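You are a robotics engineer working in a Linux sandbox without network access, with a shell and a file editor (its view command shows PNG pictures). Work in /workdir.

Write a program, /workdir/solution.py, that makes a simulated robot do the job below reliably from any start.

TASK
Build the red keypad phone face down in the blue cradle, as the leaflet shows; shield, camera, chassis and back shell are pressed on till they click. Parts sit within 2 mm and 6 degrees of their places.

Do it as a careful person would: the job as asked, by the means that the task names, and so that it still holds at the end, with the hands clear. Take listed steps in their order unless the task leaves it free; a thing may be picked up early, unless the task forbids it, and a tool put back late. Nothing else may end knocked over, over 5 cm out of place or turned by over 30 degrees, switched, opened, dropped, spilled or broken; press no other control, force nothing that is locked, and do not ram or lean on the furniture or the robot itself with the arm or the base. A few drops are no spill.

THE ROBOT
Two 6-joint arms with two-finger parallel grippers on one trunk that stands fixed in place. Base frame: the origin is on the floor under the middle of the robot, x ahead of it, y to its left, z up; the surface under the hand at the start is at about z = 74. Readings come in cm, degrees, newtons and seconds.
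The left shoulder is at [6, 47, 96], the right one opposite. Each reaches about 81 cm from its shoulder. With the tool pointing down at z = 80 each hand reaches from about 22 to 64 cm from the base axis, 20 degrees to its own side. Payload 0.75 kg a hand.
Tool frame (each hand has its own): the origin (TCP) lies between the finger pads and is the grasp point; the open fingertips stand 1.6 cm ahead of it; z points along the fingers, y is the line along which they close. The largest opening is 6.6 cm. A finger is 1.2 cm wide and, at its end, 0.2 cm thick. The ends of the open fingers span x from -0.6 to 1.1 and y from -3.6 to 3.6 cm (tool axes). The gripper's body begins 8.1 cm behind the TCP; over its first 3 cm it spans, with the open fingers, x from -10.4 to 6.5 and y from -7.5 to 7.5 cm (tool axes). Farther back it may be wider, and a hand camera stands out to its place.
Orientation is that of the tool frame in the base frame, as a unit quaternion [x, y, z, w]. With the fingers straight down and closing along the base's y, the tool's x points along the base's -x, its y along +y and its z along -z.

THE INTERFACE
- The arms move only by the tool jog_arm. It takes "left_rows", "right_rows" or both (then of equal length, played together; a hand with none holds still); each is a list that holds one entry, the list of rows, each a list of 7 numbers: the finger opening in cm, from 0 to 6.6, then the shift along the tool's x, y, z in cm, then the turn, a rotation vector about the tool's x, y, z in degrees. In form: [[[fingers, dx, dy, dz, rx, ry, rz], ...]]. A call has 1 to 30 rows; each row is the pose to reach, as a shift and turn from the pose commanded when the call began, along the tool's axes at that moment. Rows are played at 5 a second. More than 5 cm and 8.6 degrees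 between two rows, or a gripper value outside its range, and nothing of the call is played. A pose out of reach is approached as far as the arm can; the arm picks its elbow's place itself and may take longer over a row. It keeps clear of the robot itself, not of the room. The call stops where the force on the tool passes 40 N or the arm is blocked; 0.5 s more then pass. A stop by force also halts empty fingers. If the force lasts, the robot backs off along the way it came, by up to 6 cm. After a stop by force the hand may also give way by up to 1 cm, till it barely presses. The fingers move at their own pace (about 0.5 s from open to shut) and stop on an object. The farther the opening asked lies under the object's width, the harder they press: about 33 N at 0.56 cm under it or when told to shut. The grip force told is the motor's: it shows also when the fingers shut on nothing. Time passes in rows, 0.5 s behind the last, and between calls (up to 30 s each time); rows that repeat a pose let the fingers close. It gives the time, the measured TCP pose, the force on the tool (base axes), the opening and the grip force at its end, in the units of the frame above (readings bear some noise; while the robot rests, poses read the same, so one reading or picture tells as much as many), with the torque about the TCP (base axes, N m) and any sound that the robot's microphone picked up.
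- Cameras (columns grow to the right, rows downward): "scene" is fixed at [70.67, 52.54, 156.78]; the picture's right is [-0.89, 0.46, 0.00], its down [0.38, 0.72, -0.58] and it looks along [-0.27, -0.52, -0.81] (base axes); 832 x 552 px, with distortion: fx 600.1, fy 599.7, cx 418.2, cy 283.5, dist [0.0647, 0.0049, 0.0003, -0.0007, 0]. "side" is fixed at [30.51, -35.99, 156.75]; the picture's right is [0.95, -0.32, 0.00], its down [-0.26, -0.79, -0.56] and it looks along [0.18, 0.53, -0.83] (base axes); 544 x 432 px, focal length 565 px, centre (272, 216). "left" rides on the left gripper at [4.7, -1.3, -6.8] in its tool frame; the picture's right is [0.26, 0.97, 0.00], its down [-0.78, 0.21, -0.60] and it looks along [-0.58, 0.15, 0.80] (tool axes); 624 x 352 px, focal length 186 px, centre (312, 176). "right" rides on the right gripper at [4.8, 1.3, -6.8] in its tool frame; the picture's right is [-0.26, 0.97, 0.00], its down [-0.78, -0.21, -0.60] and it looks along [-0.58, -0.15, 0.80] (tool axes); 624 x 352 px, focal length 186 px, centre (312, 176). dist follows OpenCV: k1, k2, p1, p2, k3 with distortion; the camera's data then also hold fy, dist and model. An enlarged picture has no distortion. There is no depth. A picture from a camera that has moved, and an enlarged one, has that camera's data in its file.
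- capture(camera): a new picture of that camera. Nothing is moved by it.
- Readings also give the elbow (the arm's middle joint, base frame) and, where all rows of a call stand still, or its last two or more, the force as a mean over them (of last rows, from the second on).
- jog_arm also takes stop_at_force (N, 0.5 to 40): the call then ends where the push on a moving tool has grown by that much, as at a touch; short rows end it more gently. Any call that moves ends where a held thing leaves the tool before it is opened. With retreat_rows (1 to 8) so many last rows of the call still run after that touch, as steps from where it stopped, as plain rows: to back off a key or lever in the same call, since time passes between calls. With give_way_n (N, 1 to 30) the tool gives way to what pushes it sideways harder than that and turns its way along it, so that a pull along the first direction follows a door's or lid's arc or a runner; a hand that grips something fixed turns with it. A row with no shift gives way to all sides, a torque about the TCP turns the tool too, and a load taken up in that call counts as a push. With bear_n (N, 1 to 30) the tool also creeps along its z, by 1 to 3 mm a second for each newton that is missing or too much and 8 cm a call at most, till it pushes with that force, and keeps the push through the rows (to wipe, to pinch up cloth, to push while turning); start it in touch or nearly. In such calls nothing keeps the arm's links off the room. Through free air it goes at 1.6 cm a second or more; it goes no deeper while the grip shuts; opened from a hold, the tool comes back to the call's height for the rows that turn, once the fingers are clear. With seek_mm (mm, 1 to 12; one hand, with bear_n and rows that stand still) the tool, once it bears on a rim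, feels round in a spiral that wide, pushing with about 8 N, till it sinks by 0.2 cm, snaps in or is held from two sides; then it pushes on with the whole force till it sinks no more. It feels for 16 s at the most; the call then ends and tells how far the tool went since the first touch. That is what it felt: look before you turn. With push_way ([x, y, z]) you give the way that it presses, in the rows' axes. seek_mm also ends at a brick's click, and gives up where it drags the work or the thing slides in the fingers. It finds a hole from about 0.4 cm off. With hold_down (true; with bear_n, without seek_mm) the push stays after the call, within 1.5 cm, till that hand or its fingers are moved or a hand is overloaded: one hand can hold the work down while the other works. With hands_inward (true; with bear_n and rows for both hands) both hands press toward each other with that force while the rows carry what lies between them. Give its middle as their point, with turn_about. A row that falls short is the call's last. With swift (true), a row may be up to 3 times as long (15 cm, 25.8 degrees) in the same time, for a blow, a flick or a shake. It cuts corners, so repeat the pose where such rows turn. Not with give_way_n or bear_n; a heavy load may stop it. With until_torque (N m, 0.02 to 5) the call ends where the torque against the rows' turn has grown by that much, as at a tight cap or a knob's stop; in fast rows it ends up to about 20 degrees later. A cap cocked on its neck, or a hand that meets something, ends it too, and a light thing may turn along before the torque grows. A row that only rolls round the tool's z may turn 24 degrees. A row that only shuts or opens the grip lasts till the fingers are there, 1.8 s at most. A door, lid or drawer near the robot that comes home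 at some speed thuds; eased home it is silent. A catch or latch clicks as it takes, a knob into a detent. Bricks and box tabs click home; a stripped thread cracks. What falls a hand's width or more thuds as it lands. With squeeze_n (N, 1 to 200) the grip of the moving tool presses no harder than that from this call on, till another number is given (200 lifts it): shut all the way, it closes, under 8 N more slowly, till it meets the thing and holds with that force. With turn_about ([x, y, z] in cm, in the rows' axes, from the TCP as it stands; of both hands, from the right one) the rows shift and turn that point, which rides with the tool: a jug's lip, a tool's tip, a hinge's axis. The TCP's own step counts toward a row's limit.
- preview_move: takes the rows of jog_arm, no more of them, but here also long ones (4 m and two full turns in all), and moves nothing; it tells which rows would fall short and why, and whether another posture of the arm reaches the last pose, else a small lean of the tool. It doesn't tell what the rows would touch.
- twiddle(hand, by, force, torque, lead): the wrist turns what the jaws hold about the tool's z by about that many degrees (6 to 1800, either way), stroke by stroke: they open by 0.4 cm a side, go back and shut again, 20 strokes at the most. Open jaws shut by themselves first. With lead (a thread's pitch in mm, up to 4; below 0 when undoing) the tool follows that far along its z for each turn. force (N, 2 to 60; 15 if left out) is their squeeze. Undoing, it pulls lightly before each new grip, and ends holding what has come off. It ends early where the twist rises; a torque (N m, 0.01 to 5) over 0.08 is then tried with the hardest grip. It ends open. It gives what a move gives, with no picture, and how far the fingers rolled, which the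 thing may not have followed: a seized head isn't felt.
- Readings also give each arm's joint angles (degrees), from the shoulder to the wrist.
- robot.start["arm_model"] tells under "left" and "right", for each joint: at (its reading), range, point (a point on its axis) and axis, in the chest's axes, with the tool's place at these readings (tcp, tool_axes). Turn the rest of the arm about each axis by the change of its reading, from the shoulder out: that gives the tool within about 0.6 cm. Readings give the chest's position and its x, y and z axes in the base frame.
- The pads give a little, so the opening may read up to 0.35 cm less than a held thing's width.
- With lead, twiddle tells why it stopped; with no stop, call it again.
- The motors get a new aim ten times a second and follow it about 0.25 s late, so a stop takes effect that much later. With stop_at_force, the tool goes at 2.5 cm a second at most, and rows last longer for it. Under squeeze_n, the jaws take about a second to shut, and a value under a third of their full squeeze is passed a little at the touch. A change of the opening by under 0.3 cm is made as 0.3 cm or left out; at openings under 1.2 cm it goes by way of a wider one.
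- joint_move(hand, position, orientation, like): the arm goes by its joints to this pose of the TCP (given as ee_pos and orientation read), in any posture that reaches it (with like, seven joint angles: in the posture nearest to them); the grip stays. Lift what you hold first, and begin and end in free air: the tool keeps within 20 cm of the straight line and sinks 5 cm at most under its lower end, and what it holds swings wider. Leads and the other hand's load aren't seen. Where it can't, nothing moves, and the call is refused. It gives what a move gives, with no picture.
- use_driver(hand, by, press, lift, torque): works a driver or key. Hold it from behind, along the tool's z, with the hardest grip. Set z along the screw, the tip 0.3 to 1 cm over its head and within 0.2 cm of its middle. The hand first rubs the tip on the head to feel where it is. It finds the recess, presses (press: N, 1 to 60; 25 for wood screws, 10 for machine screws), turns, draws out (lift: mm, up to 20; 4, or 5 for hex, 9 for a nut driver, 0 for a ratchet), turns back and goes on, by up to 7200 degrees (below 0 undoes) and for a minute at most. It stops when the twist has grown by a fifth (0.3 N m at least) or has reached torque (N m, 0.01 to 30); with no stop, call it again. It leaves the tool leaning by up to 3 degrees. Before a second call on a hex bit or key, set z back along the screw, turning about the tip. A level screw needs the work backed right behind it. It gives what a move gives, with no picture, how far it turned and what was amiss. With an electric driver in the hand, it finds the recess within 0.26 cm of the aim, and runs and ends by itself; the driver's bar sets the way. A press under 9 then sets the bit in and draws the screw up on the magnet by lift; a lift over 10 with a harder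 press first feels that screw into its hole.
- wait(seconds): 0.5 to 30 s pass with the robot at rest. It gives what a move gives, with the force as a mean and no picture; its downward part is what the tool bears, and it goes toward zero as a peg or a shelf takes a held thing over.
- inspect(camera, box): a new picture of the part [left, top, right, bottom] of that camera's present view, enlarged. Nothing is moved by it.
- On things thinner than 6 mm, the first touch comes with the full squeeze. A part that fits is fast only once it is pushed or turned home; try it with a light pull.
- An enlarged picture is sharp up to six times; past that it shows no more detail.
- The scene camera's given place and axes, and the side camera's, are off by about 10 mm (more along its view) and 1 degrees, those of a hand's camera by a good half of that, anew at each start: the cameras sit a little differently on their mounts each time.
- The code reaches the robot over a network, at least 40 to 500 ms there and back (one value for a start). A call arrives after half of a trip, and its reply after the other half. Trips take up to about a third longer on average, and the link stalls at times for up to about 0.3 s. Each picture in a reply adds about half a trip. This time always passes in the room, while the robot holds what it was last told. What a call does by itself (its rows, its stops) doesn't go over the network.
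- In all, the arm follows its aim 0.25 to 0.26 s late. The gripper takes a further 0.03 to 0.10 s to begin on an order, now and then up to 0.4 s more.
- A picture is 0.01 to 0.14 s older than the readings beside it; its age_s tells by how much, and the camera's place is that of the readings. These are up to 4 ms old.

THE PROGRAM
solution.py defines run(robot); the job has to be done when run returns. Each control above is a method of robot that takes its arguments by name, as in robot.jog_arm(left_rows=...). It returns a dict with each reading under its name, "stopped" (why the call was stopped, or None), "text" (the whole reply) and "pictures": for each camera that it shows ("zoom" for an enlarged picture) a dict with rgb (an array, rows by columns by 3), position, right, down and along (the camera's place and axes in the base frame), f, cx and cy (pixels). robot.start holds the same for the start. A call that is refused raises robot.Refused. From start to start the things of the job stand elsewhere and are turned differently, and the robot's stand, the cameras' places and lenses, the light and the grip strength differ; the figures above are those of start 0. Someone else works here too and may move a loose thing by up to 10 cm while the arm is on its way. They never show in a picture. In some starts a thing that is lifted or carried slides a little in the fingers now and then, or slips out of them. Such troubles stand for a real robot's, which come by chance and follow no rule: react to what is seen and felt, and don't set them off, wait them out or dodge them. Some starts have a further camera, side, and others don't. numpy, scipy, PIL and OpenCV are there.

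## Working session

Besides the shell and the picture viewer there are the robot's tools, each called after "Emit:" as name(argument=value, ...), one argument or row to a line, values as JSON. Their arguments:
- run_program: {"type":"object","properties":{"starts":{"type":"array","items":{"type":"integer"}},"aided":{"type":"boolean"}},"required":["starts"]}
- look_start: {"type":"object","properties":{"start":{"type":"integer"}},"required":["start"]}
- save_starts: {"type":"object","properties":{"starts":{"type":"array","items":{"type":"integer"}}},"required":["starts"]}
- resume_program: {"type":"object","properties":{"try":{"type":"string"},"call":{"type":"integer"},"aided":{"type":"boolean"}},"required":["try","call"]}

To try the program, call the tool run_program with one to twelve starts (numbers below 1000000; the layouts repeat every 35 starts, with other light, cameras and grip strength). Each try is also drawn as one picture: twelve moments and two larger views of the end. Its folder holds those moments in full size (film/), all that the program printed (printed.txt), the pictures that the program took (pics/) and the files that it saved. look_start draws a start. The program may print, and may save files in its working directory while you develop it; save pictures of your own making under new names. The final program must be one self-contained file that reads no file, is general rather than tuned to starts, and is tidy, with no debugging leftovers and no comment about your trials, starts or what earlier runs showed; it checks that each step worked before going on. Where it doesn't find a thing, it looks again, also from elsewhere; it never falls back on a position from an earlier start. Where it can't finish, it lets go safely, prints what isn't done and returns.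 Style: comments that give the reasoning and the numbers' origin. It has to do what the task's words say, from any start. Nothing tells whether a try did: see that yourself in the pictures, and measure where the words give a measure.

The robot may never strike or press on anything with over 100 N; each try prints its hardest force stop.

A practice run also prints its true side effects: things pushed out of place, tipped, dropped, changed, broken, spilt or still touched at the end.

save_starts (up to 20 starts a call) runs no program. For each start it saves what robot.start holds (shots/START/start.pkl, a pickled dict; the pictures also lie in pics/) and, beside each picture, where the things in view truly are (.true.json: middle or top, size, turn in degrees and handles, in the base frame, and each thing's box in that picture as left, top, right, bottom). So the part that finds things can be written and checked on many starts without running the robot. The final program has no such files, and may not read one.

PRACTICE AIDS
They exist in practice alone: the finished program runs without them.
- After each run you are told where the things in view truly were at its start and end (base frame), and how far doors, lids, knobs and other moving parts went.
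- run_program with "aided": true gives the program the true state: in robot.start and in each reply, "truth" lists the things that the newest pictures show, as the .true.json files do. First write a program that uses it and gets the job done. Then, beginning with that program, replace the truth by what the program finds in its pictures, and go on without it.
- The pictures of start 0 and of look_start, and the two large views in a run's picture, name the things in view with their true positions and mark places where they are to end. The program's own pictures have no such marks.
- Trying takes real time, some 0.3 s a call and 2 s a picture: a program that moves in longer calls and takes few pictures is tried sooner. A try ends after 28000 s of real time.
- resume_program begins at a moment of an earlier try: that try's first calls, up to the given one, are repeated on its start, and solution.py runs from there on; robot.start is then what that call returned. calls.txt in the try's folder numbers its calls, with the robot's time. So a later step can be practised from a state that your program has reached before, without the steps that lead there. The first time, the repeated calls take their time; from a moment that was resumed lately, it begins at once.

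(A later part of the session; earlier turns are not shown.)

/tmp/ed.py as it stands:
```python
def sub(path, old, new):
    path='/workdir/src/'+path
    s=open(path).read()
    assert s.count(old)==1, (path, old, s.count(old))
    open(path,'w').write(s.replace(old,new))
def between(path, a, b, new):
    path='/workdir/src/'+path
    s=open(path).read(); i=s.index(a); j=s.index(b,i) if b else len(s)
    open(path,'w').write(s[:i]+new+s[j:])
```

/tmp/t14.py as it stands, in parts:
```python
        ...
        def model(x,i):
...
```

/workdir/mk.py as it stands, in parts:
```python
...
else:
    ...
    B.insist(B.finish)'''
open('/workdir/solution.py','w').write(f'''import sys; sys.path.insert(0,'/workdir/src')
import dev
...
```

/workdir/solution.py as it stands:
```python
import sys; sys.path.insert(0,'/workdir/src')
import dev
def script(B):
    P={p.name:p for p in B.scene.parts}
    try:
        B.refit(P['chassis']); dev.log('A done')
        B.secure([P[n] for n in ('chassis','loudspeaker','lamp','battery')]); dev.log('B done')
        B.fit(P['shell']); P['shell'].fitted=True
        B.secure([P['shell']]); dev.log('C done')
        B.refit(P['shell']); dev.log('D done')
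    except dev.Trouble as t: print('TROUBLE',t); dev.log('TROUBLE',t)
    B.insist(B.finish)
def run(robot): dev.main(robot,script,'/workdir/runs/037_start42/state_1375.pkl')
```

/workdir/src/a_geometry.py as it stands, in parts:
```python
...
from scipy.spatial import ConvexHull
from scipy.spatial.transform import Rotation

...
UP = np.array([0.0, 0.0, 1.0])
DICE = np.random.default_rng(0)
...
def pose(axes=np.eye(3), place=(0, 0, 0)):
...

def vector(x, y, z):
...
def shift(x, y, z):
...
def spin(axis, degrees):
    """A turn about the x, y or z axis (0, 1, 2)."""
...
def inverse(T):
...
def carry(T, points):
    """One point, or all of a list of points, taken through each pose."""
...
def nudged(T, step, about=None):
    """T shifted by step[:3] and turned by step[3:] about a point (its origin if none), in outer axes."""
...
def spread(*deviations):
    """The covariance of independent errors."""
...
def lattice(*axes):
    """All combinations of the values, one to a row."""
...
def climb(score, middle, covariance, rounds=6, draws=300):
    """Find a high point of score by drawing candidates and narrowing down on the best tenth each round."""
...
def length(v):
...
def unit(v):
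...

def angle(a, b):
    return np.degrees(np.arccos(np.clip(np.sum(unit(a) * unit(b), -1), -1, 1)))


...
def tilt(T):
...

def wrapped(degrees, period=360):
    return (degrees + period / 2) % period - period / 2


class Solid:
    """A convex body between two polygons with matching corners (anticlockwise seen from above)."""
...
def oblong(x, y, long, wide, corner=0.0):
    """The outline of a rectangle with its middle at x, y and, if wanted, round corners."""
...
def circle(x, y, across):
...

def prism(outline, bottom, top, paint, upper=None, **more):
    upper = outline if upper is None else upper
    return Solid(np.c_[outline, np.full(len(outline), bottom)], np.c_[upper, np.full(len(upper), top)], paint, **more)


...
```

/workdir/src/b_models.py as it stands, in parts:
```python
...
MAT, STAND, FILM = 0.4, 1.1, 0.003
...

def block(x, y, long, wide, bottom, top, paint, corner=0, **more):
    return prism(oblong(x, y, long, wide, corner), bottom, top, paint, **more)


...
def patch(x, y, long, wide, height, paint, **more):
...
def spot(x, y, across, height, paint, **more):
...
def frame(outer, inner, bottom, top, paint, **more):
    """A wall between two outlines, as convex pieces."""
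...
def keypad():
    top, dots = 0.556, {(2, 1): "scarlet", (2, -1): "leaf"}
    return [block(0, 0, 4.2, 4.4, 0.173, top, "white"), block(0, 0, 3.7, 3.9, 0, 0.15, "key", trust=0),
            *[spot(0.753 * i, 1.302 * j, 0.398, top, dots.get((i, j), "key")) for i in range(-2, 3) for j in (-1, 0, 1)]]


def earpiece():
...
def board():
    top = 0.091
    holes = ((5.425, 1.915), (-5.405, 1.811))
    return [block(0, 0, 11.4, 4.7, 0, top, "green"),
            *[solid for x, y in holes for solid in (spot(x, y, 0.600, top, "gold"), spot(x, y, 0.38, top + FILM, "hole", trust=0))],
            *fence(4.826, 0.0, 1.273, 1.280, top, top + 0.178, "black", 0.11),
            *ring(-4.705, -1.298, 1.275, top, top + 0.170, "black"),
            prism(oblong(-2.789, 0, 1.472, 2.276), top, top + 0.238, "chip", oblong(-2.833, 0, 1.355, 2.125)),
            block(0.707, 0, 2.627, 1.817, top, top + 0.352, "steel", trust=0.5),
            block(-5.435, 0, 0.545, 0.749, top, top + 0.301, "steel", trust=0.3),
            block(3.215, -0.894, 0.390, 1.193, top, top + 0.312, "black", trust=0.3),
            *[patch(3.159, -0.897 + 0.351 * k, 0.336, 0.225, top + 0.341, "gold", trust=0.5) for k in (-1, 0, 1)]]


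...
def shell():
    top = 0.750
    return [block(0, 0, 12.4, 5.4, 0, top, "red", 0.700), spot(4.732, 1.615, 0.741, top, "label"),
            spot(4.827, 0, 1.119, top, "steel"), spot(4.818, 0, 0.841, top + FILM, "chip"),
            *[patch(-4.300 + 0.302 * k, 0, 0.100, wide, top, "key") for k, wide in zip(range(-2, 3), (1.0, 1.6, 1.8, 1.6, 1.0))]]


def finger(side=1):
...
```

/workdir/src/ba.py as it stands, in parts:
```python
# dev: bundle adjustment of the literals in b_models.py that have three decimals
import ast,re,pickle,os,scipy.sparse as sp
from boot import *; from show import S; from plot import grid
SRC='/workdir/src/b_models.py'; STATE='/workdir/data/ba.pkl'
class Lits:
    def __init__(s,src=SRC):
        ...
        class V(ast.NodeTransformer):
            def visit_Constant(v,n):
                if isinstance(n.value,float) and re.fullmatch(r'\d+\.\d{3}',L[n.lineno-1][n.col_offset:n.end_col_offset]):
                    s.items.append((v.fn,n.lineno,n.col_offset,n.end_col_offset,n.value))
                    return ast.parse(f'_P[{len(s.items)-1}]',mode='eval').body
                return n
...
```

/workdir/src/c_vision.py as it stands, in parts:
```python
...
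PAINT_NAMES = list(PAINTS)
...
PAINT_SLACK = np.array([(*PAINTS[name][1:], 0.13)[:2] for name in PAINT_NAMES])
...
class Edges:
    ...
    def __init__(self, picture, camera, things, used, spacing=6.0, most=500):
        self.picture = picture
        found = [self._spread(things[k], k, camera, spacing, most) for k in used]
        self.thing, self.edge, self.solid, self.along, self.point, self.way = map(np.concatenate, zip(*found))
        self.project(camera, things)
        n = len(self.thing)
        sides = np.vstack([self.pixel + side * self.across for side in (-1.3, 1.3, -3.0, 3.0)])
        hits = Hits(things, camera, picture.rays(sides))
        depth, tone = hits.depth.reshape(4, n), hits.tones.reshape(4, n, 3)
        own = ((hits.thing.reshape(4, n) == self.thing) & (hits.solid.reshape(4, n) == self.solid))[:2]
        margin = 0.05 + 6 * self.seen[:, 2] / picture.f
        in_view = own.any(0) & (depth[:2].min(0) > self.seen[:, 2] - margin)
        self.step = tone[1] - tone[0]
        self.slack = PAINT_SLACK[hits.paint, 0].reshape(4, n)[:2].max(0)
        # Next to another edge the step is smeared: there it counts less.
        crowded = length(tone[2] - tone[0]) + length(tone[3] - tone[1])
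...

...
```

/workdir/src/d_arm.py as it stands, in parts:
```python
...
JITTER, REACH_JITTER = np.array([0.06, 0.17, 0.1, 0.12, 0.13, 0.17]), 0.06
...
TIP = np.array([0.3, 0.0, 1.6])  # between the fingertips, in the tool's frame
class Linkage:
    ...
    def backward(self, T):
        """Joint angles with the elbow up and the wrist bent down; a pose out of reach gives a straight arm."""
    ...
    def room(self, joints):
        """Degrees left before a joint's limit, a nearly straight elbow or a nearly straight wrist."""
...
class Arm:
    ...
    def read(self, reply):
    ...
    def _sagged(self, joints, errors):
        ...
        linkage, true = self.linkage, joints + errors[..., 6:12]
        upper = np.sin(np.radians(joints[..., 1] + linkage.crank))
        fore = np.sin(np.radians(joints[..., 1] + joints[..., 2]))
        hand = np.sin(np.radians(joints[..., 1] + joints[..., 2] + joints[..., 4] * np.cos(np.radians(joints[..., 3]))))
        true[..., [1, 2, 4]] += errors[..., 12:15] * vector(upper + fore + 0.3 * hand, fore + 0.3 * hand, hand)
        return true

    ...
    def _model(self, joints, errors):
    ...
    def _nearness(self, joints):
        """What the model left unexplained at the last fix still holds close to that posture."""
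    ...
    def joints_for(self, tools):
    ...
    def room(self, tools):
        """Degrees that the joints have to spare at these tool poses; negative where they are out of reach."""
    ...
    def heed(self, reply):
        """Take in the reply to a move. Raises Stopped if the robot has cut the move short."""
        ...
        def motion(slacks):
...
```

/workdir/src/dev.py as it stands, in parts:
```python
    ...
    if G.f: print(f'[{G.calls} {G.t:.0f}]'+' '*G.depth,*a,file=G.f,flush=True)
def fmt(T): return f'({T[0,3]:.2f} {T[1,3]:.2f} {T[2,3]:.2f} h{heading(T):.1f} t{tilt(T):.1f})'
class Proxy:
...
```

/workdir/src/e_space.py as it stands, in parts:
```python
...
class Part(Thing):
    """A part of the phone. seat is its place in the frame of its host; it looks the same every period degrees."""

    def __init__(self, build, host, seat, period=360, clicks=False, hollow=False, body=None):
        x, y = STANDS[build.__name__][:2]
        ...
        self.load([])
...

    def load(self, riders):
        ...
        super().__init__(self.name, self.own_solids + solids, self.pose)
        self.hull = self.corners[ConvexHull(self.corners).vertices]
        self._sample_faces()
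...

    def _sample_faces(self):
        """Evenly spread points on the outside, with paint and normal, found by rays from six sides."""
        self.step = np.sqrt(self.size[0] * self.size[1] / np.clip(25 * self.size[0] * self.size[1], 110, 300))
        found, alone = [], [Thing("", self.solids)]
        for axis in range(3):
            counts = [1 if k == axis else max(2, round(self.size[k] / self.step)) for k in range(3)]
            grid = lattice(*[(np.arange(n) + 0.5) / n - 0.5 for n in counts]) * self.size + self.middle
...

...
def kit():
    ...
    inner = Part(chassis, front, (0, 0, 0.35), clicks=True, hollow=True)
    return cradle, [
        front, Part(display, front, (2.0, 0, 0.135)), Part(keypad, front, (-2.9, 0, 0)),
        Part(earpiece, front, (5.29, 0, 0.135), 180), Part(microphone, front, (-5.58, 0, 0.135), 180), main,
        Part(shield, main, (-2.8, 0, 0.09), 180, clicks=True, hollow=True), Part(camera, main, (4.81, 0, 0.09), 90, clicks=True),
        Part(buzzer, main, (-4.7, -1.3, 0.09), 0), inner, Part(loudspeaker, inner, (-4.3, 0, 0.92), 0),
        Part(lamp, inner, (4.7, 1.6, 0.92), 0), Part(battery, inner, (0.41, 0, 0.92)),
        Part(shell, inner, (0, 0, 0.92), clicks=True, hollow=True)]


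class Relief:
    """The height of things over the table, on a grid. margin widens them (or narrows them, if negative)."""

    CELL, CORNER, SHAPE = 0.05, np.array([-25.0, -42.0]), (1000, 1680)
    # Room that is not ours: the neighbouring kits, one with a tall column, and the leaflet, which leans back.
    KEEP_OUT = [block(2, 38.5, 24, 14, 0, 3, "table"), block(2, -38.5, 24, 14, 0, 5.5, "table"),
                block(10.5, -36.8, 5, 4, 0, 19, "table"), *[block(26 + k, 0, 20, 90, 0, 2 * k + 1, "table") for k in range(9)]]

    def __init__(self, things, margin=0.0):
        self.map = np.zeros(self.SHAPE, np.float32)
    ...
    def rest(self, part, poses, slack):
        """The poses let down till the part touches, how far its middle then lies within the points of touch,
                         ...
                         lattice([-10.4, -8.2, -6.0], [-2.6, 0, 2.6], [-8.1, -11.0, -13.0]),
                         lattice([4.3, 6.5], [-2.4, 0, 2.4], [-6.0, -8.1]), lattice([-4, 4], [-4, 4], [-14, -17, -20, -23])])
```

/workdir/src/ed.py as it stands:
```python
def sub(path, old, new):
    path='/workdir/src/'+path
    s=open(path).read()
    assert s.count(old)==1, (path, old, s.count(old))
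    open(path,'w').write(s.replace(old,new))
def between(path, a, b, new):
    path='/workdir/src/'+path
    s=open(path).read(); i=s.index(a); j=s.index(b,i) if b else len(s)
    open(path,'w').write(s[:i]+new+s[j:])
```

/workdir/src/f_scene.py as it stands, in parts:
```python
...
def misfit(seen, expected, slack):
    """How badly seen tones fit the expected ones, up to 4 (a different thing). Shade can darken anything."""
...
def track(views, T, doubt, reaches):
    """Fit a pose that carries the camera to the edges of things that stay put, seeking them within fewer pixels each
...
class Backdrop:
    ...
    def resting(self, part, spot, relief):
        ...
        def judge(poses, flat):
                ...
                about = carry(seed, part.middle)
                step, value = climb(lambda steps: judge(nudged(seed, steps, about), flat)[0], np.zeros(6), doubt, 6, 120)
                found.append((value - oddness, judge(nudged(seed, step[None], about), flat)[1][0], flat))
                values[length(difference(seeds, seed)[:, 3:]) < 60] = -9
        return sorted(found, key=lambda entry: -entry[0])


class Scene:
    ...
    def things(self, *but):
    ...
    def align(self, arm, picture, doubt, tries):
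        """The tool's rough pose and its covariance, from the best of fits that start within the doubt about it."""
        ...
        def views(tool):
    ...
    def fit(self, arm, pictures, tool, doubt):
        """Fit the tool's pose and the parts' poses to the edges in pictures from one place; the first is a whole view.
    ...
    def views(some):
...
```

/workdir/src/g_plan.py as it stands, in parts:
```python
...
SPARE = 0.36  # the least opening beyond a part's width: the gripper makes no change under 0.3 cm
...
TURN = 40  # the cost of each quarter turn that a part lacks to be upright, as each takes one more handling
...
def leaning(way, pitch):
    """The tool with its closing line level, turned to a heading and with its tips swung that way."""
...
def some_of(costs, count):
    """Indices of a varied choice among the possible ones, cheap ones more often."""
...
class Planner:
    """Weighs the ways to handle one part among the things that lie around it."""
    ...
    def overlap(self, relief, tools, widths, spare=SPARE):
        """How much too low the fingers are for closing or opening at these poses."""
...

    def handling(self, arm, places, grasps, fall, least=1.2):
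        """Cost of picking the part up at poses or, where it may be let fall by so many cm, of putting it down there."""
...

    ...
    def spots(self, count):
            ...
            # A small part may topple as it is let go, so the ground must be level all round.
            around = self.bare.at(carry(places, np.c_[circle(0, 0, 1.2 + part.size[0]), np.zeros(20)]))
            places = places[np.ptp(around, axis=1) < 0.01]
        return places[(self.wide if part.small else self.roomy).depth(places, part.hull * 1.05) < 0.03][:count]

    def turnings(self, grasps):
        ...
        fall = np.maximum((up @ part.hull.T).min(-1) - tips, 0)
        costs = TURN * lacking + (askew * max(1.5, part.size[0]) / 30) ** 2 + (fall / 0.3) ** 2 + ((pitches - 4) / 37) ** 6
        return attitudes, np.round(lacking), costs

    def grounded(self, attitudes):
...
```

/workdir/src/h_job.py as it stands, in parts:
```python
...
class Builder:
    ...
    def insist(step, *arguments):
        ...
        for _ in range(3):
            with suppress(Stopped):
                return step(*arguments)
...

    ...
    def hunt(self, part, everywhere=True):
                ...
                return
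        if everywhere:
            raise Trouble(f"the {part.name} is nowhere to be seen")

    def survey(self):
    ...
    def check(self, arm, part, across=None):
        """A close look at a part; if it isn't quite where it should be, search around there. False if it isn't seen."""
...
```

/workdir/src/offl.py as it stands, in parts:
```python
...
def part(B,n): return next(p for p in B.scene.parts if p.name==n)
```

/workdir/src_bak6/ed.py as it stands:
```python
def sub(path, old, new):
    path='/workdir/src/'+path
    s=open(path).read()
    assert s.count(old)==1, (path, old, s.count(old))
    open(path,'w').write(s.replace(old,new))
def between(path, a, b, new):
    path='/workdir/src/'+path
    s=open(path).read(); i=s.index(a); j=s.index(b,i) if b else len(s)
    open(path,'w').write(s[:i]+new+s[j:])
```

```bash
cd /workdir && ./py - <<'EOF'
import re
from ed import *
def lines(path, new):
    p='/workdir/src/'+path; L=open(p).read().split('\n')
    for n in sorted(new,key=lambda k:-(k if isinstance(k,int) else k[0])):
        a,b=(n,n) if isinstance(n,int) else n
        L[a-1:b]=new[n].strip('\n').split('\n')
    open(p,'w').write('\n'.join(L))
lines('b_models.py',{
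51:'''
    outer = oblong(x, y, long + 2 * thick, wide + 2 * thick)
    return frame(outer, oblong(x, y, long, wide), bottom, top, paint, trust=0.3)''',
99:'''
            *[spot(0.753 * i, 1.302 * j, 0.398, top, dots.get((i, j), "key"))
              for i in range(-2, 3) for j in (-1, 0, 1)]]''',
117:'''
            *[solid for x, y in holes for solid in (
                spot(x, y, 0.600, top, "gold"), spot(x, y, 0.38, top + FILM, "hole", trust=0))],''',
176:'''
            *[patch(-4.300 + 0.302 * k, 0, 0.100, wide, top, "key")
              for k, wide in zip(range(-2, 3), (1.0, 1.6, 1.8, 1.6, 1.0))]]''',
185:'''
        return vector([far, near, near, far], side * np.array([inner, inner, outer, outer]), z)''',
})
lines('d_arm.py',{
27:'''
        self.upper, self.fore, self.hand = map(length, (upper, points[5] - points[3], model["tcp"] - points[5]))''',
(46,47):'''
        cosine = (length(wrist) ** 2 - self.upper ** 2 - self.fore ** 2) / (2 * self.upper * self.fore)
        bend = np.arccos(np.clip(cosine, -1, 1))
        dip = np.arctan2(self.fore * np.sin(bend), self.upper + self.fore * np.cos(bend))
        lean = angle(wrist, UP) - np.degrees(dip)''',
105:'''
        count = len(self.errors)
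        tools = self._model(joints[..., None, :], self.errors + 1e-3 * np.eye(count + 1, count, -1))''',
(118,119):'''
        leftover = self._nearness(true - self.errors[6:12])[..., None] * self.leftover
        true = self.linkage.backward(inverse(before) @ nudged(tools, -leftover) @ inverse(after))''',
150:'''
            pull = rows.T @ (misses * weights).ravel() - self.errors / self.DOUBT ** 2
            self.errors = self.errors + self.error_spread @ pull''',
214:'''
            rows = [[self.opening, *row] for row in rows.tolist()]
            self.heed(self.robot.jog_arm(**{self.hand + "_rows": [rows]}, **options))''',
226:'''
        """Work the fingers, with a fine move that keeps their tips in place and down, then rest till they are there."""''',
233:'''
        lever = sine(joints[..., 1] + self.linkage.crank) + sine(joints[..., 1] + joints[..., 2])''',
269:'''
        wrist = carry(self.command, [0, 0, -self.linkage.hand])
        along = REACH_JITTER * unit(wrist - self.linkage.shoulder) @ command_slopes''',
275:'''
            kept = 0.8 * np.exp(-length(shifts) / 1.5)[..., None] * self.jitter
            return commanded + shifts @ command_slopes - middle - before + kept''',
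284:'''
            badness = np.mean(length(miss) ** 2 + (0.04 * length(moved @ turn_slopes)) ** 2, 0)
            return -badness - (0.01 * length(shifts)) ** 2 - beyond ** 2''',
(295,296):'''
            misses = (motion(guesses) + before - self.joints) / (0.06 + 0.15 * usual)
            odds = np.exp(-0.5 * grid ** 2) * (np.exp(-0.5 * misses ** 2) + 1e-9)
            told = self.linkage.backward(self.command) - middle - before
            error = np.sum(odds * guesses, 0) / odds.sum(0) - told''',
})
sub('d_arm.py','''        upper = np.sin(np.radians(joints[..., 1] + linkage.crank))
        fore = np.sin(np.radians(joints[..., 1] + joints[..., 2]))
        hand = np.sin(np.radians(joints[..., 1] + joints[..., 2] + joints[..., 4] * np.cos(np.radians(joints[..., 3]))))
''','''        upper, fore = sine(joints[..., 1] + linkage.crank), sine(joints[..., 1] + joints[..., 2])
        hand = sine(joints[..., 1] + joints[..., 2] + joints[..., 4] * np.cos(np.radians(joints[..., 3])))
''')
lines('e_space.py',{
30:'''
        rim = around(outline, step)''',
52:'''
        area = 0.02 * self.size[0] * self.size[1]
        found += [([mark.middle], [UP], [PAINT_NAMES.index(mark.paint)], [area]) for mark in marks]''',
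(74,76):'''
        """Whether the part lies no farther aside of its place than this, and about as level and low as that allows.
        The pockets leave 0.5 mm all round, and a part that has caught on a wall lies at least twice as far aside.
        The smallest parts can lie turned by more than the task allows even in their pockets, hence the degrees."""''',
(95,96):'''
        slants = [spin(axis, degrees) for axis in (0, 1) for degrees in (-9, -5, 5, 9) if self.size[0] < 1.5]
        slants = np.array([np.eye(4), *slants])''',
(107,113):'''
    return cradle, [
        front,
        Part(display, front, (2.0, 0, 0.135)),
        Part(keypad, front, (-2.9, 0, 0)),
        Part(earpiece, front, (5.29, 0, 0.135), 180),
        Part(microphone, front, (-5.58, 0, 0.135), 180),
        main,
        Part(shield, main, (-2.8, 0, 0.09), 180, clicks=True, hollow=True),
        Part(camera, main, (4.81, 0, 0.09), 90, clicks=True),
        Part(buzzer, main, (-4.7, -1.3, 0.09), 0),
        inner,
        Part(loudspeaker, inner, (-4.3, 0, 0.92), 0),
        Part(lamp, inner, (4.7, 1.6, 0.92), 0),
        Part(battery, inner, (0.41, 0, 0.92)),
        Part(shell, inner, (0, 0, 0.92), clicks=True, hollow=True)]''',
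122:'''
                block(10.5, -36.8, 5, 4, 0, 19, "table"),
                *[block(26 + k, 0, 20, 90, 0, 2 * k + 1, "table") for k in range(9)]]''',
152:'''
        levers = feet[..., :2] - carry(poses, part.middle)[..., None, :2]
        reach = levers.astype(np.float32) @ ways.T.astype(np.float32)''',
165:'''
        rings.append(around(corners, 0.13 + 0.3 * back))''',
173:'''
                         lattice([4.3, 6.5], [-2.4, 0, 2.4], [-6.0, -8.1]),
                         lattice([-4, 4], [-4, 4], [-14, -17, -20, -23])])''',
})
sub('e_space.py','''        self.step = np.sqrt(self.size[0] * self.size[1] / np.clip(25 * self.size[0] * self.size[1], 110, 300))''','''        step = np.sqrt(self.size[0] * self.size[1] / np.clip(25 * self.size[0] * self.size[1], 110, 300))''')
sub('e_space.py','round(self.size[k] / self.step)','round(self.size[k] / step)')
sub('a_geometry.py','''def wrapped(degrees, period=360):
    return (degrees + period / 2) % period - period / 2


''','')
sub('a_geometry.py','''def angle(a, b):''','''def sine(degrees):
    return np.sin(np.radians(degrees))


def angle(a, b):''')
sub('a_geometry.py','''def prism(outline''','''def around(corners, step):
    """Points along a closed outline, no farther apart than a step."""
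    sides = zip(corners, np.roll(corners, 1, 0))
    return np.vstack([np.linspace(a, b, int(length(b - a) / step) + 1, False) for a, b in sides])


def prism(outline''')
sub('dev.py','def fmt(T)','def wrapped(d,p=360): return (d+p/2)%p-p/2\ndef fmt(T)')
lines('f_scene.py',{
(72,74):'''
        layers = hits.tones, PAINT_SLACK[hits.paint], np.where(self.open, depth, 0), self.usable, hits.thing > 0
        expected, slack, self.depth, self.valid, self.on_part = (
            layer.reshape(*shape, *layer.shape[1:]).repeat(self.STEP, 0).repeat(self.STEP, 1).astype(np.float32)
            for layer in layers)''',
77:'''
        misfits = [misfit(self.seen, np.roll(expected, move, (0, 1)), np.roll(slack, move, (0, 1))) for move in moves]
        self.strange = np.min(misfits, 0)''',
(93,94):'''
        highest = cv2.dilate(response, np.ones((int(across) + 1,) * 2, np.uint8))
        rows, columns = np.nonzero((response == highest) & (response > 0.1) & (self.valid > 0))''',
109:'''
        scale = points[0, :, 2].mean() ** 2 / np.maximum(points[..., 2], 5) ** 3
        areas = part.areas * np.maximum(-np.sum(normals * points, -1), 0) * scale''',
(123,124):'''
        slopes = DICE.uniform(10, 70, 2 * count) * min(1, 3 / part.size[0])
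        askew = spin(0, slopes) @ spin(2, DICE.uniform(0, 360, 2 * count))
        kinds = [(np.eye(4), True, 0), (spin(0, 180), True, 0.25 if part.small else 0.6), (askew, False, 0.15)]''',
130:'''
            places = pose(place=middle + DICE.normal(0, reach, (draws, 3)))
            seeds = places @ spin(2, DICE.uniform(0, 360, draws)) @ attitude @ centred''',
134:'''
                seeds = np.vstack([nudged(T, some, carry(T, part.middle)) for (_, T, _), some in zip(found, steps)])''',
140:'''
                step, value = climb(lambda steps: judge(nudged(seed, steps, about), flat)[0],
                                    np.zeros(6), doubt, 6, 120)''',
187:'''
        fits = [track(views, start, doubt, reaches) for start in nudged(arm.tool, starts)]
        _, tool, covariance = max(fits, key=lambda fit: fit[0])''',
263:'''
            widened = doubt + wider * spread(np.ones(3), np.full(3, 2))
            tool = self.fit(arm, pictures, *self.align(arm, pictures[0], widened, tries))''',
295:'''
        can make it seem larger, and so nearer and askew; the plain reading stands unless the pictures deny it."""''',
326:'''
            relief = Relief(self.things(part), -0.05)
            (rests, level), (_, margin), _ = relief.rest(part, np.array([part.pose, level]), 0.03)''',
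(383,384):'''
    starts = stated @ shift(0, 0, np.array([0, -0.8, 0.8, -1.8, 1.8]))
    rough = max((track(views(shots[::2]), start, doubt, (24, 10, 4)) for start in starts), key=lambda fit: fit[0])[1]''',
})
lines('g_plan.py',{
91:'''
        costs += (slant / 50) ** 2 + ((180 - tilt(tools)) / 60) ** 2
        costs = np.where((room > least) & (tilt(tools) > 126), costs, np.inf)''',
131:'''
        batches = [self.bare.rest(part, some, 0.03) for some in np.split(places, 10)]
        places, margin, _ = map(np.concatenate, zip(*batches))''',
(152,153):'''
        costs = TURN * lacking + (askew * max(1.5, part.size[0]) / 30) ** 2 + (fall / 0.3) ** 2
        return attitudes, np.round(lacking), costs + ((pitches - 4) / 37) ** 6''',
186:'''
                few = some_of((costs + turning).ravel() / 3 ** (attempt // 2), 70)
                lean, hold = np.unravel_index(few, turning.shape)''',
252:'''
        way, pitch = lattice(np.arange(0, 360, 15), np.arange(-40, 41, 10)).T
        tools = pose(place=point) @ leaning(way, pitch) @ pose(place=-aim)''',
255:'''
        effort = length(arm.joints_for(tools) - arm.joints) / 100
        costs = ((slant - 18) / 15) ** 2 + effort + whim * DICE.random(len(tools))''',
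})
lines('h_job.py',{
102:'''
        if everywhere:
            views += [(point, distance, whim) for distance, whim in ((17, 0), (15, 3)) for point in (*stations, last)]''',
137:'''
        # A light host can be knocked out of its place. A cover hides too much of its host to tell.''',
146:'''
        """Come down to 1.3 cm over a pose, again if need be, till the tool is turned as wanted, within degrees."""''',
(185,189):'''
            seen = self.check(arm, part)
            if not seen or length(carry(part.pose, part.hull) - carry(planned, part.hull)).max() > 0.25 + 0.02 * width:
                return
            if stage == 0:
                planner, tool = Planner(self.scene, part), part.pose @ grasp
                spare = planner.spare(planner.roomy, tool, width, (1.1, 0.8, 0.55), 0)''',
199:'''
        sunk = (carry(tool, TIP) - carry(arm.tool, TIP))[2]
        if not (width - 0.35 if square else 0.12) < arm.gap < width + 0.08 or sunk > 0.17:''',
223:'''
        raised till the fingers have room. Raises Stopped if the hold, the place or the reach is not as planned."""''',
255:'''
                # A flat part sinks too little into its place for the arm to tell, but is large enough to be seen to fit.''',
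265:'''
        spare = planner.spare(planner.tight, arm.tool, width, (0.8, 0.55), 0.03)''',
})
sub('h_job.py','but is large enough to be seen to fit.','but large enough to be seen to fit.')
sub('h_job.py','# A flat part sinks too little into its place for the arm to tell, but large enough to be seen to fit.','# A flat part sinks too little into its place for the arm to tell, but it can be seen to fit.')
sub('g_plan.py','''    def handling(self''','''    def spare(self, relief, tool, width, spares, clear):
        """The first of some openings beyond a width with which the fingers stay so many cm clear of a relief."""
        return next((spare for spare in spares if self.overlap(relief, tool[None], [width], spare) < -clear), SPARE)

    def handling(self''')
sub('c_vision.py','self.thing, self.edge, self.solid, self.along, self.point, self.way = map','self.thing, self.solid, self.point, self.way = map')
sub('c_vision.py','''        return np.full(len(edge), k), edge, thing.edge_solid[edge], along, \\
            thing.ends[edge, 0] + along[:, None] * way, unit(way)''','''        return np.full(len(edge), k), thing.edge_solid[edge], thing.ends[edge, 0] + along[:, None] * way, unit(way)''')
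# round the models' literals
p='/workdir/src/b_models.py'; s=open(p).read()
head,body=s.split('def block(',1)
def r(m):
    v=round(float(m.group(0))+1e-9,2); t=f'{v:.2f}'
    return t[:-1] if t.endswith('0') else t
body=re.sub(r'\d+\.\d{3}',r,body); open(p,'w').write(head+'def block('+body)
EOF
awk 'length>120 {print FILENAME":"FNR":"$0}' src/[a-h]_*.py; diff src/b_models.py src_bak6/b_models.py | grep '^<' | head -80
```

```text
<     outer = oblong(x, y, long + 2 * thick, wide + 2 * thick)
<     return frame(outer, oblong(x, y, long, wide), bottom, top, paint, trust=0.3)
<     solids = [block(0, 0, 16.36, 8.75, 0, top, "blue", 0.57),
<               marking(np.array([[8.08, 0], [7.13, 0.92], [7.13, -0.92]]), top, "white")]
<         solids += [block(a * 6.52, 0, 0.49, 3.2, top, top + 0.36, "guide", trust=0.1),
<                    block(1.98, a * 18.22, 23.56, 23.57, 0, MAT, "mat", 0.8),
<                    disc(-1.3, a * 7.4, 0.57, MAT, MAT + 0.07, "steel"),
<                    disc(12.84, a * 29.04, 0.57, MAT, MAT + 0.07, "steel")]
<             solids += [block(a * 4.61, b * 3.03, 1.21, 0.46, top, top + 0.36, "guide", trust=0.1),
<                        disc(a * 7.43, b * 3.6, 0.56, top, top + 0.09, "steel")]
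<     floor = 0.13
<     return [*frame(oblong(0, 0, 12.4, 5.4, 0.69), oblong(0, 0, 12.0, 5.0, 0.5), 0, 0.35, "red"),
<             *frame(oblong(0, 0, 12.0, 5.0), oblong(-2.9, 0, 3.8, 4.0), 0, floor, "red"),
<             patch(2.0, 0, 4.47, 3.48, floor, "glass", trust=0.3),
<             *fence(2.01, 0, 5.1, 4.1, floor, floor + 0.2, "red"),
<             *fence(5.28, 0, 1.0, 1.9, floor, floor + 0.2, "red"),
<             *fence(-5.57, 0, 0.8, 1.3, floor, floor + 0.2, "red"),
<             *[patch(5.3, 0.2 * k, 0.4, 0.1, floor, "key") for k in range(-2, 3)],
<             spot(-5.59, 0, 0.1, floor, "key"),
<             *[solid for x, y in ((5.4, 1.92), (-5.4, 1.82)) for solid in (
<                 disc(x, y, 0.6, floor, 0.59, "red", trust=0.3),
<             *[block(a * 4.85, b * 2.45, 0.6, 0.16, floor, 0.59, "red", trust=0.1) for a in SIDES for b in SIDES],
<             *[block(a * 5.95, -1.3, 0.16, 0.5, floor, 0.6, "red", trust=0.1) for a in SIDES]]
<     top = 0.41
<     return [block(0, 0, 5.0, 4.0, 0, top, "steel"), patch(-1.85, 0, 1.3, 2.2, top, "orange"),
<             patch(1.0, 0, 1.21, 2.61, top, "label", trust=0.3)]
<     top, dots = 0.56, {(2, 1): "scarlet", (2, -1): "leaf"}
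<     return [block(0, 0, 4.2, 4.4, 0.17, top, "white"), block(0, 0, 3.7, 3.9, 0, 0.15, "key", trust=0),
<             *[spot(0.75 * i, 1.3 * j, 0.4, top, dots.get((i, j), "key"))
<               for i in range(-2, 3) for j in (-1, 0, 1)]]
<     return [block(0, 0, 0.9, 1.8, 0, top, "black"), patch(0, 0, 0.62, 0.91, top, "steel"),
<             *[patch(0, a * 0.68, 0.62, 0.18, top, "gold") for a in SIDES]]
<     return [block(0, 0, 0.7, 1.2, 0, top, "azure"), spot(0, 0, 0.44, top, "gold")]
<     top = 0.09
<     holes = ((5.43, 1.92), (-5.41, 1.81))
<             *[solid for x, y in holes for solid in (
<                 spot(x, y, 0.6, top, "gold"), spot(x, y, 0.38, top + FILM, "hole", trust=0))],
<             *fence(4.83, 0.0, 1.27, 1.28, top, top + 0.18, "black", 0.11),
<             *ring(-4.71, -1.3, 1.28, top, top + 0.17, "black"),
<             prism(oblong(-2.79, 0, 1.47, 2.28), top, top + 0.24, "chip", oblong(-2.83, 0, 1.36, 2.13)),
<             block(0.71, 0, 2.63, 1.82, top, top + 0.35, "steel", trust=0.5),
<             block(-5.44, 0, 0.55, 0.75, top, top + 0.3, "steel", trust=0.3),
<             block(3.22, -0.89, 0.39, 1.19, top, top + 0.31, "black", trust=0.3),
<             *[patch(3.16, -0.9 + 0.35 * k, 0.34, 0.23, top + 0.34, "gold", trust=0.5) for k in (-1, 0, 1)]]
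<     top = 0.36
<             *[spot(a * 0.5, 0.6 * k, 0.1, top, "black") for a in SIDES for k in (-1.5, -0.5, 0.5, 1.5)]]
<     body, top = 0.54, 0.98
<     return [block(0, 0, 1.2, 1.2, 0, body, "black"), disc(0, 0, 0.81, body, top - 0.1, "black"),
<             disc(0, 0, 0.68, top - 0.1, top, "black", trust=0.3), spot(0, 0, 0.67, top, "steel", trust=0.5),
<             spot(0, 0, 0.49, top + FILM, "lens", trust=0.5)]
<     top = 0.32
<     return [disc(0, 0, 1.19, 0, top, "brass"), spot(0, 0, 0.83, top, "chip")]
<     top = 0.92
<     return [block(0, 0, 12.4, 5.4, 0, top, "grey", 0.69), patch(4.81, 0, 1.49, 1.5, top, "hole", trust=0.3),
<             patch(0.21, 0, 3.61, 3.01, top, "label"),
<             *[patch(2.97, -0.85 + 0.35 * k, 0.32, 0.21, top, "gold") for k in (-1, 0, 1)],
<             *fence(0.41, 0, 5.5, 3.7, top, top + 0.13, "grey"),
<             *ring(4.7, 1.61, 1.3, top, top + 0.18, "grey"), *ring(-4.29, 0, 2.1, top, top + 0.17, "grey"),
<     top = 0.49
<     return [disc(0, 0, 2.0, 0, top, "black"), spot(0, 0, 1.25, top, "steel")]
<     top = 0.53
<     return [disc(0, 0, 1.2, 0, top, "white"), spot(0, 0, 0.48, top, "yellow")]
<     top = 0.52
<     return [block(0, 0, 5.4, 3.6, 0, top, "yellow"), patch(2.45, 0, 0.4, 3.51, top, "chip"),
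<             patch(-1.98, 0, 0.8, 2.76, top, "label"),
<             *[patch(2.52, -0.85 + 0.35 * k, 0.36, 0.23, top + FILM, "gold", trust=0.5) for k in (-1, 0, 1)]]
<     top = 0.75
<     return [block(0, 0, 12.4, 5.4, 0, top, "red", 0.7), spot(4.73, 1.62, 0.74, top, "label"),
<             spot(4.83, 0, 1.12, top, "steel"), spot(4.82, 0, 0.84, top + FILM, "chip"),
<             *[patch(-4.3 + 0.3 * k, 0, 0.1, wide, top, "key")
<               for k, wide in zip(range(-2, 3), (1.0, 1.6, 1.8, 1.6, 1.0))]]
<         back = 1.59 - z
<         far, near = -0.19 - 0.36 * back, 0.82 + 0.2 * back
<         inner, outer = -0.01 + 0.1 * back, 0.17 + 0.44 * back
<         return vector([far, near, near, far], side * np.array([inner, inner, outer, outer]), z)
<     return [Solid(section(-2.5), section(1.6), "finger"), Solid(section(-6.0), section(-2.5), "finger", trust=0)]
```

```bash
cd /workdir && ./py - <<'EOF'
from ed import *
sub('b_models.py','''        back = 1.59 - z
        far, near = -0.19 - 0.36 * back, 0.82 + 0.2 * back
        inner, outer = -0.01 + 0.1 * back, 0.17 + 0.44 * back
''','''        back = 1.6 - z
        far, near = -0.18 - 0.36 * back, 0.82 + 0.2 * back
        inner, outer = -0.006 + 0.1 * back, 0.16 + 0.44 * back
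''')
EOF
cat > build.py <<'EOF'
# writes the self-contained solution.py from src/[a-h]_*.py
import glob,re,ast,builtins,sys
doc=open('/workdir/src/head.txt').read()
body=[]
for f in sorted(glob.glob('/workdir/src/[a-h]_*.py')):
    body.append(re.sub(r'^from [a-h]_\w+ import \*\n','',open(f).read(),flags=re.M).strip('\n'))
text=doc+'\n'+'\n\n\n'.join(body)+'\n'
out=sys.argv[1] if len(sys.argv)>1 else '/workdir/solution.py'
open(out,'w').write(text)
tree=ast.parse(text)
# unused functions, attributes and locals
words=re.findall(r'[A-Za-z_]\w*',text)
from collections import Counter
loads=Counter(n.id for n in ast.walk(tree) if isinstance(n,ast.Name) and isinstance(n.ctx,ast.Load))
loads+=Counter(n.attr for n in ast.walk(tree) if isinstance(n,ast.Attribute) and isinstance(n.ctx,ast.Load))
for n in ast.walk(tree):
    if isinstance(n,(ast.FunctionDef,ast.ClassDef)) and not loads[n.name] and n.name not in('run','__init__'): print('unused',n.name)
    if isinstance(n,ast.Attribute) and isinstance(n.ctx,ast.Store) and not loads[n.attr]: print('unused attr',n.attr,n.lineno)
    if isinstance(n,ast.FunctionDef):
        L={m.id for m in ast.walk(n) if isinstance(m,ast.Name) and isinstance(m.ctx,ast.Load)}
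        for v in {m.id for m in ast.walk(n) if isinstance(m,ast.Name) and isinstance(m.ctx,ast.Store)}|{a.arg for a in n.args.args}:
            if v not in L and v not in('_','self'): print('unused local',v,n.name)
tops=Counter(n.name for n in tree.body if isinstance(n,(ast.FunctionDef,ast.ClassDef)))
for n in tree.body:
    if isinstance(n,ast.Assign):
        for m in ast.walk(n.targets[0]):
            if isinstance(m,ast.Name):
                tops[m.id]+=1
                if not loads[m.id]: print('unused global',m.id)
print('twice:',[k for k,v in tops.items() if v>1])
defined=set(tops)|set(dir(builtins))|{n.id for n in ast.walk(tree) if isinstance(n,ast.Name) and isinstance(n.ctx,ast.Store)}|{a.arg for a in ast.walk(tree) if isinstance(a,ast.arg)}|{n.name for n in ast.walk(tree) if isinstance(n,(ast.FunctionDef,ast.ExceptHandler))}|{'np','cv2','suppress','ConvexHull','Rotation'}
print('undefined:',{n.id for n in ast.walk(tree) if isinstance(n,ast.Name)}-defined)
print(len(text.splitlines()),'lines; too long:',[k+1 for k,l in enumerate(text.splitlines()) if len(l)>120])
EOF
cat > src/head.txt <<'EOF'
"""Builds the red keypad phone face down in the blue cradle, in the order of the leaflet.

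The joints' readings are off by several degrees, while the pockets leave half a millimetre. So everything is measured
with the hand cameras: models of the bench, the parts and the fingers are fitted to the edges in the pictures, and each
such fit also teaches the arm its own errors. A part is picked up, looked at in the fingers, lowered into its place by
small steps, and looked at again. Where one hold can't do that, the part is laid down and taken afresh. The four push
fits are pressed on with the shut fingertips till their click is heard.

The file goes from the bottom up: geometry, models, vision, arm, parts and free space, scene, planning, and the job.
"""
EOF
python3 build.py /tmp/final.py
```

```text
twice: []
undefined: set()
2156 lines; too long: []
```

```bash
cd /workdir && ./py - <<'EOF'
from ed import *
sub('g_plan.py','''            around = self.bare.at(carry(places, np.c_[circle(0, 0, 1.2 + part.size[0]), np.zeros(20)]))
            places = places[np.ptp(around, axis=1) < 0.01]''','''            ground = self.bare.at(carry(places, np.c_[circle(0, 0, 1.2 + part.size[0]), np.zeros(20)]))
            places = places[np.ptp(ground, axis=1) < 0.01]''')
EOF
python3 mk.py housing,earpiece,board,shield
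```

```text
(no output)
```

Emit:
run_program(
  starts=[16],
)

```text
start 16: the program ran to its end; ended at 587 s after 363 calls; force stops 0; side effects: none; picture: runs/040_start16/film.png
truly, at the start (base frame, cm): front housing middle [53.0, 22.0, 75.6], turned -90.0 degrees; display module middle [40.5, 39.0, 75.3], turned -87.0 degrees; rubber keypad middle [40.7, 21.7, 75.4], turned -94.0 degrees; earpiece capsule middle [39.4, 32.2, 74.8], turned -87.0 degrees; blue microphone middle [39.0, -5.8, 74.6], turned -80.0 degrees; green main board middle [53.0, 2.0, 75.3], turned -90.0 degrees; brass buzzer motor middle [40.1, 4.4, 75.0], turned -69.0 degrees; round loudspeaker middle [54.7, 38.1, 74.7], turned -91.0 degrees; white torch lamp middle [44.4, 29.7, 74.7], turned -92.0 degrees; yellow battery middle [41.7, -11.9, 75.4], turned -89.0 degrees; processor shield middle [41.7, -1.5, 75.0], turned -92.0 degrees; camera module middle [56.0, -12.5, 74.9], turned -97.0 degrees; grey chassis middle [53.0, 31.0, 75.7], turned -90.0 degrees; red back shell middle [53.0, -7.0, 75.5], turned -90.0 degrees; stage clip middle [40.3, -26.0, 75.8], turned -90.0 degrees; microscope column middle [57.0, -24.8, 83.3], turned -90.0 degrees
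truly, at the end (base frame, cm): front housing middle [46.5, 12.0, 75.9], turned -90.0 degrees; display module middle [40.5, 39.0, 75.3], turned -87.0 degrees; rubber keypad middle [40.7, 21.7, 75.4], turned -94.0 degrees; earpiece capsule middle [51.8, 12.0, 75.8], turned -90.0 degrees; blue microphone middle [39.0, -5.8, 74.6], turned -80.0 degrees; green main board middle [46.5, 12.0, 76.2], turned -90.0 degrees; brass buzzer motor middle [40.1, 4.4, 75.0], turned -69.0 degrees; round loudspeaker middle [54.7, 38.1, 74.7], turned -91.0 degrees; white torch lamp middle [44.4, 29.7, 74.7], turned -92.0 degrees; yellow battery middle [41.7, -11.9, 75.4], turned -89.0 degrees; processor shield middle [43.7, 12.0, 76.2], turned -91.0 degrees; camera module middle [49.7, -11.8, 74.9], turned -97.0 degrees; grey chassis middle [53.0, 31.0, 75.7], turned -90.0 degrees; red back shell middle [53.0, -7.0, 75.5], turned -90.0 degrees; stage plate middle [40.5, -40.0, 74.9], turned -90.0 degrees; stage clip middle [40.3, -31.5, 75.8], turned -90.0 degrees
survey: ok
calls 363 t 587 real 682 cpu 59 stops [] fitted 4
```

```bash
cd /workdir && python3 mk.py && rm -rf src_bak7 && cp -r src src_bak7; df -h /workdir | tail -1
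```

```text
/dev/vda        252G  9.7G   72G  12% /
```

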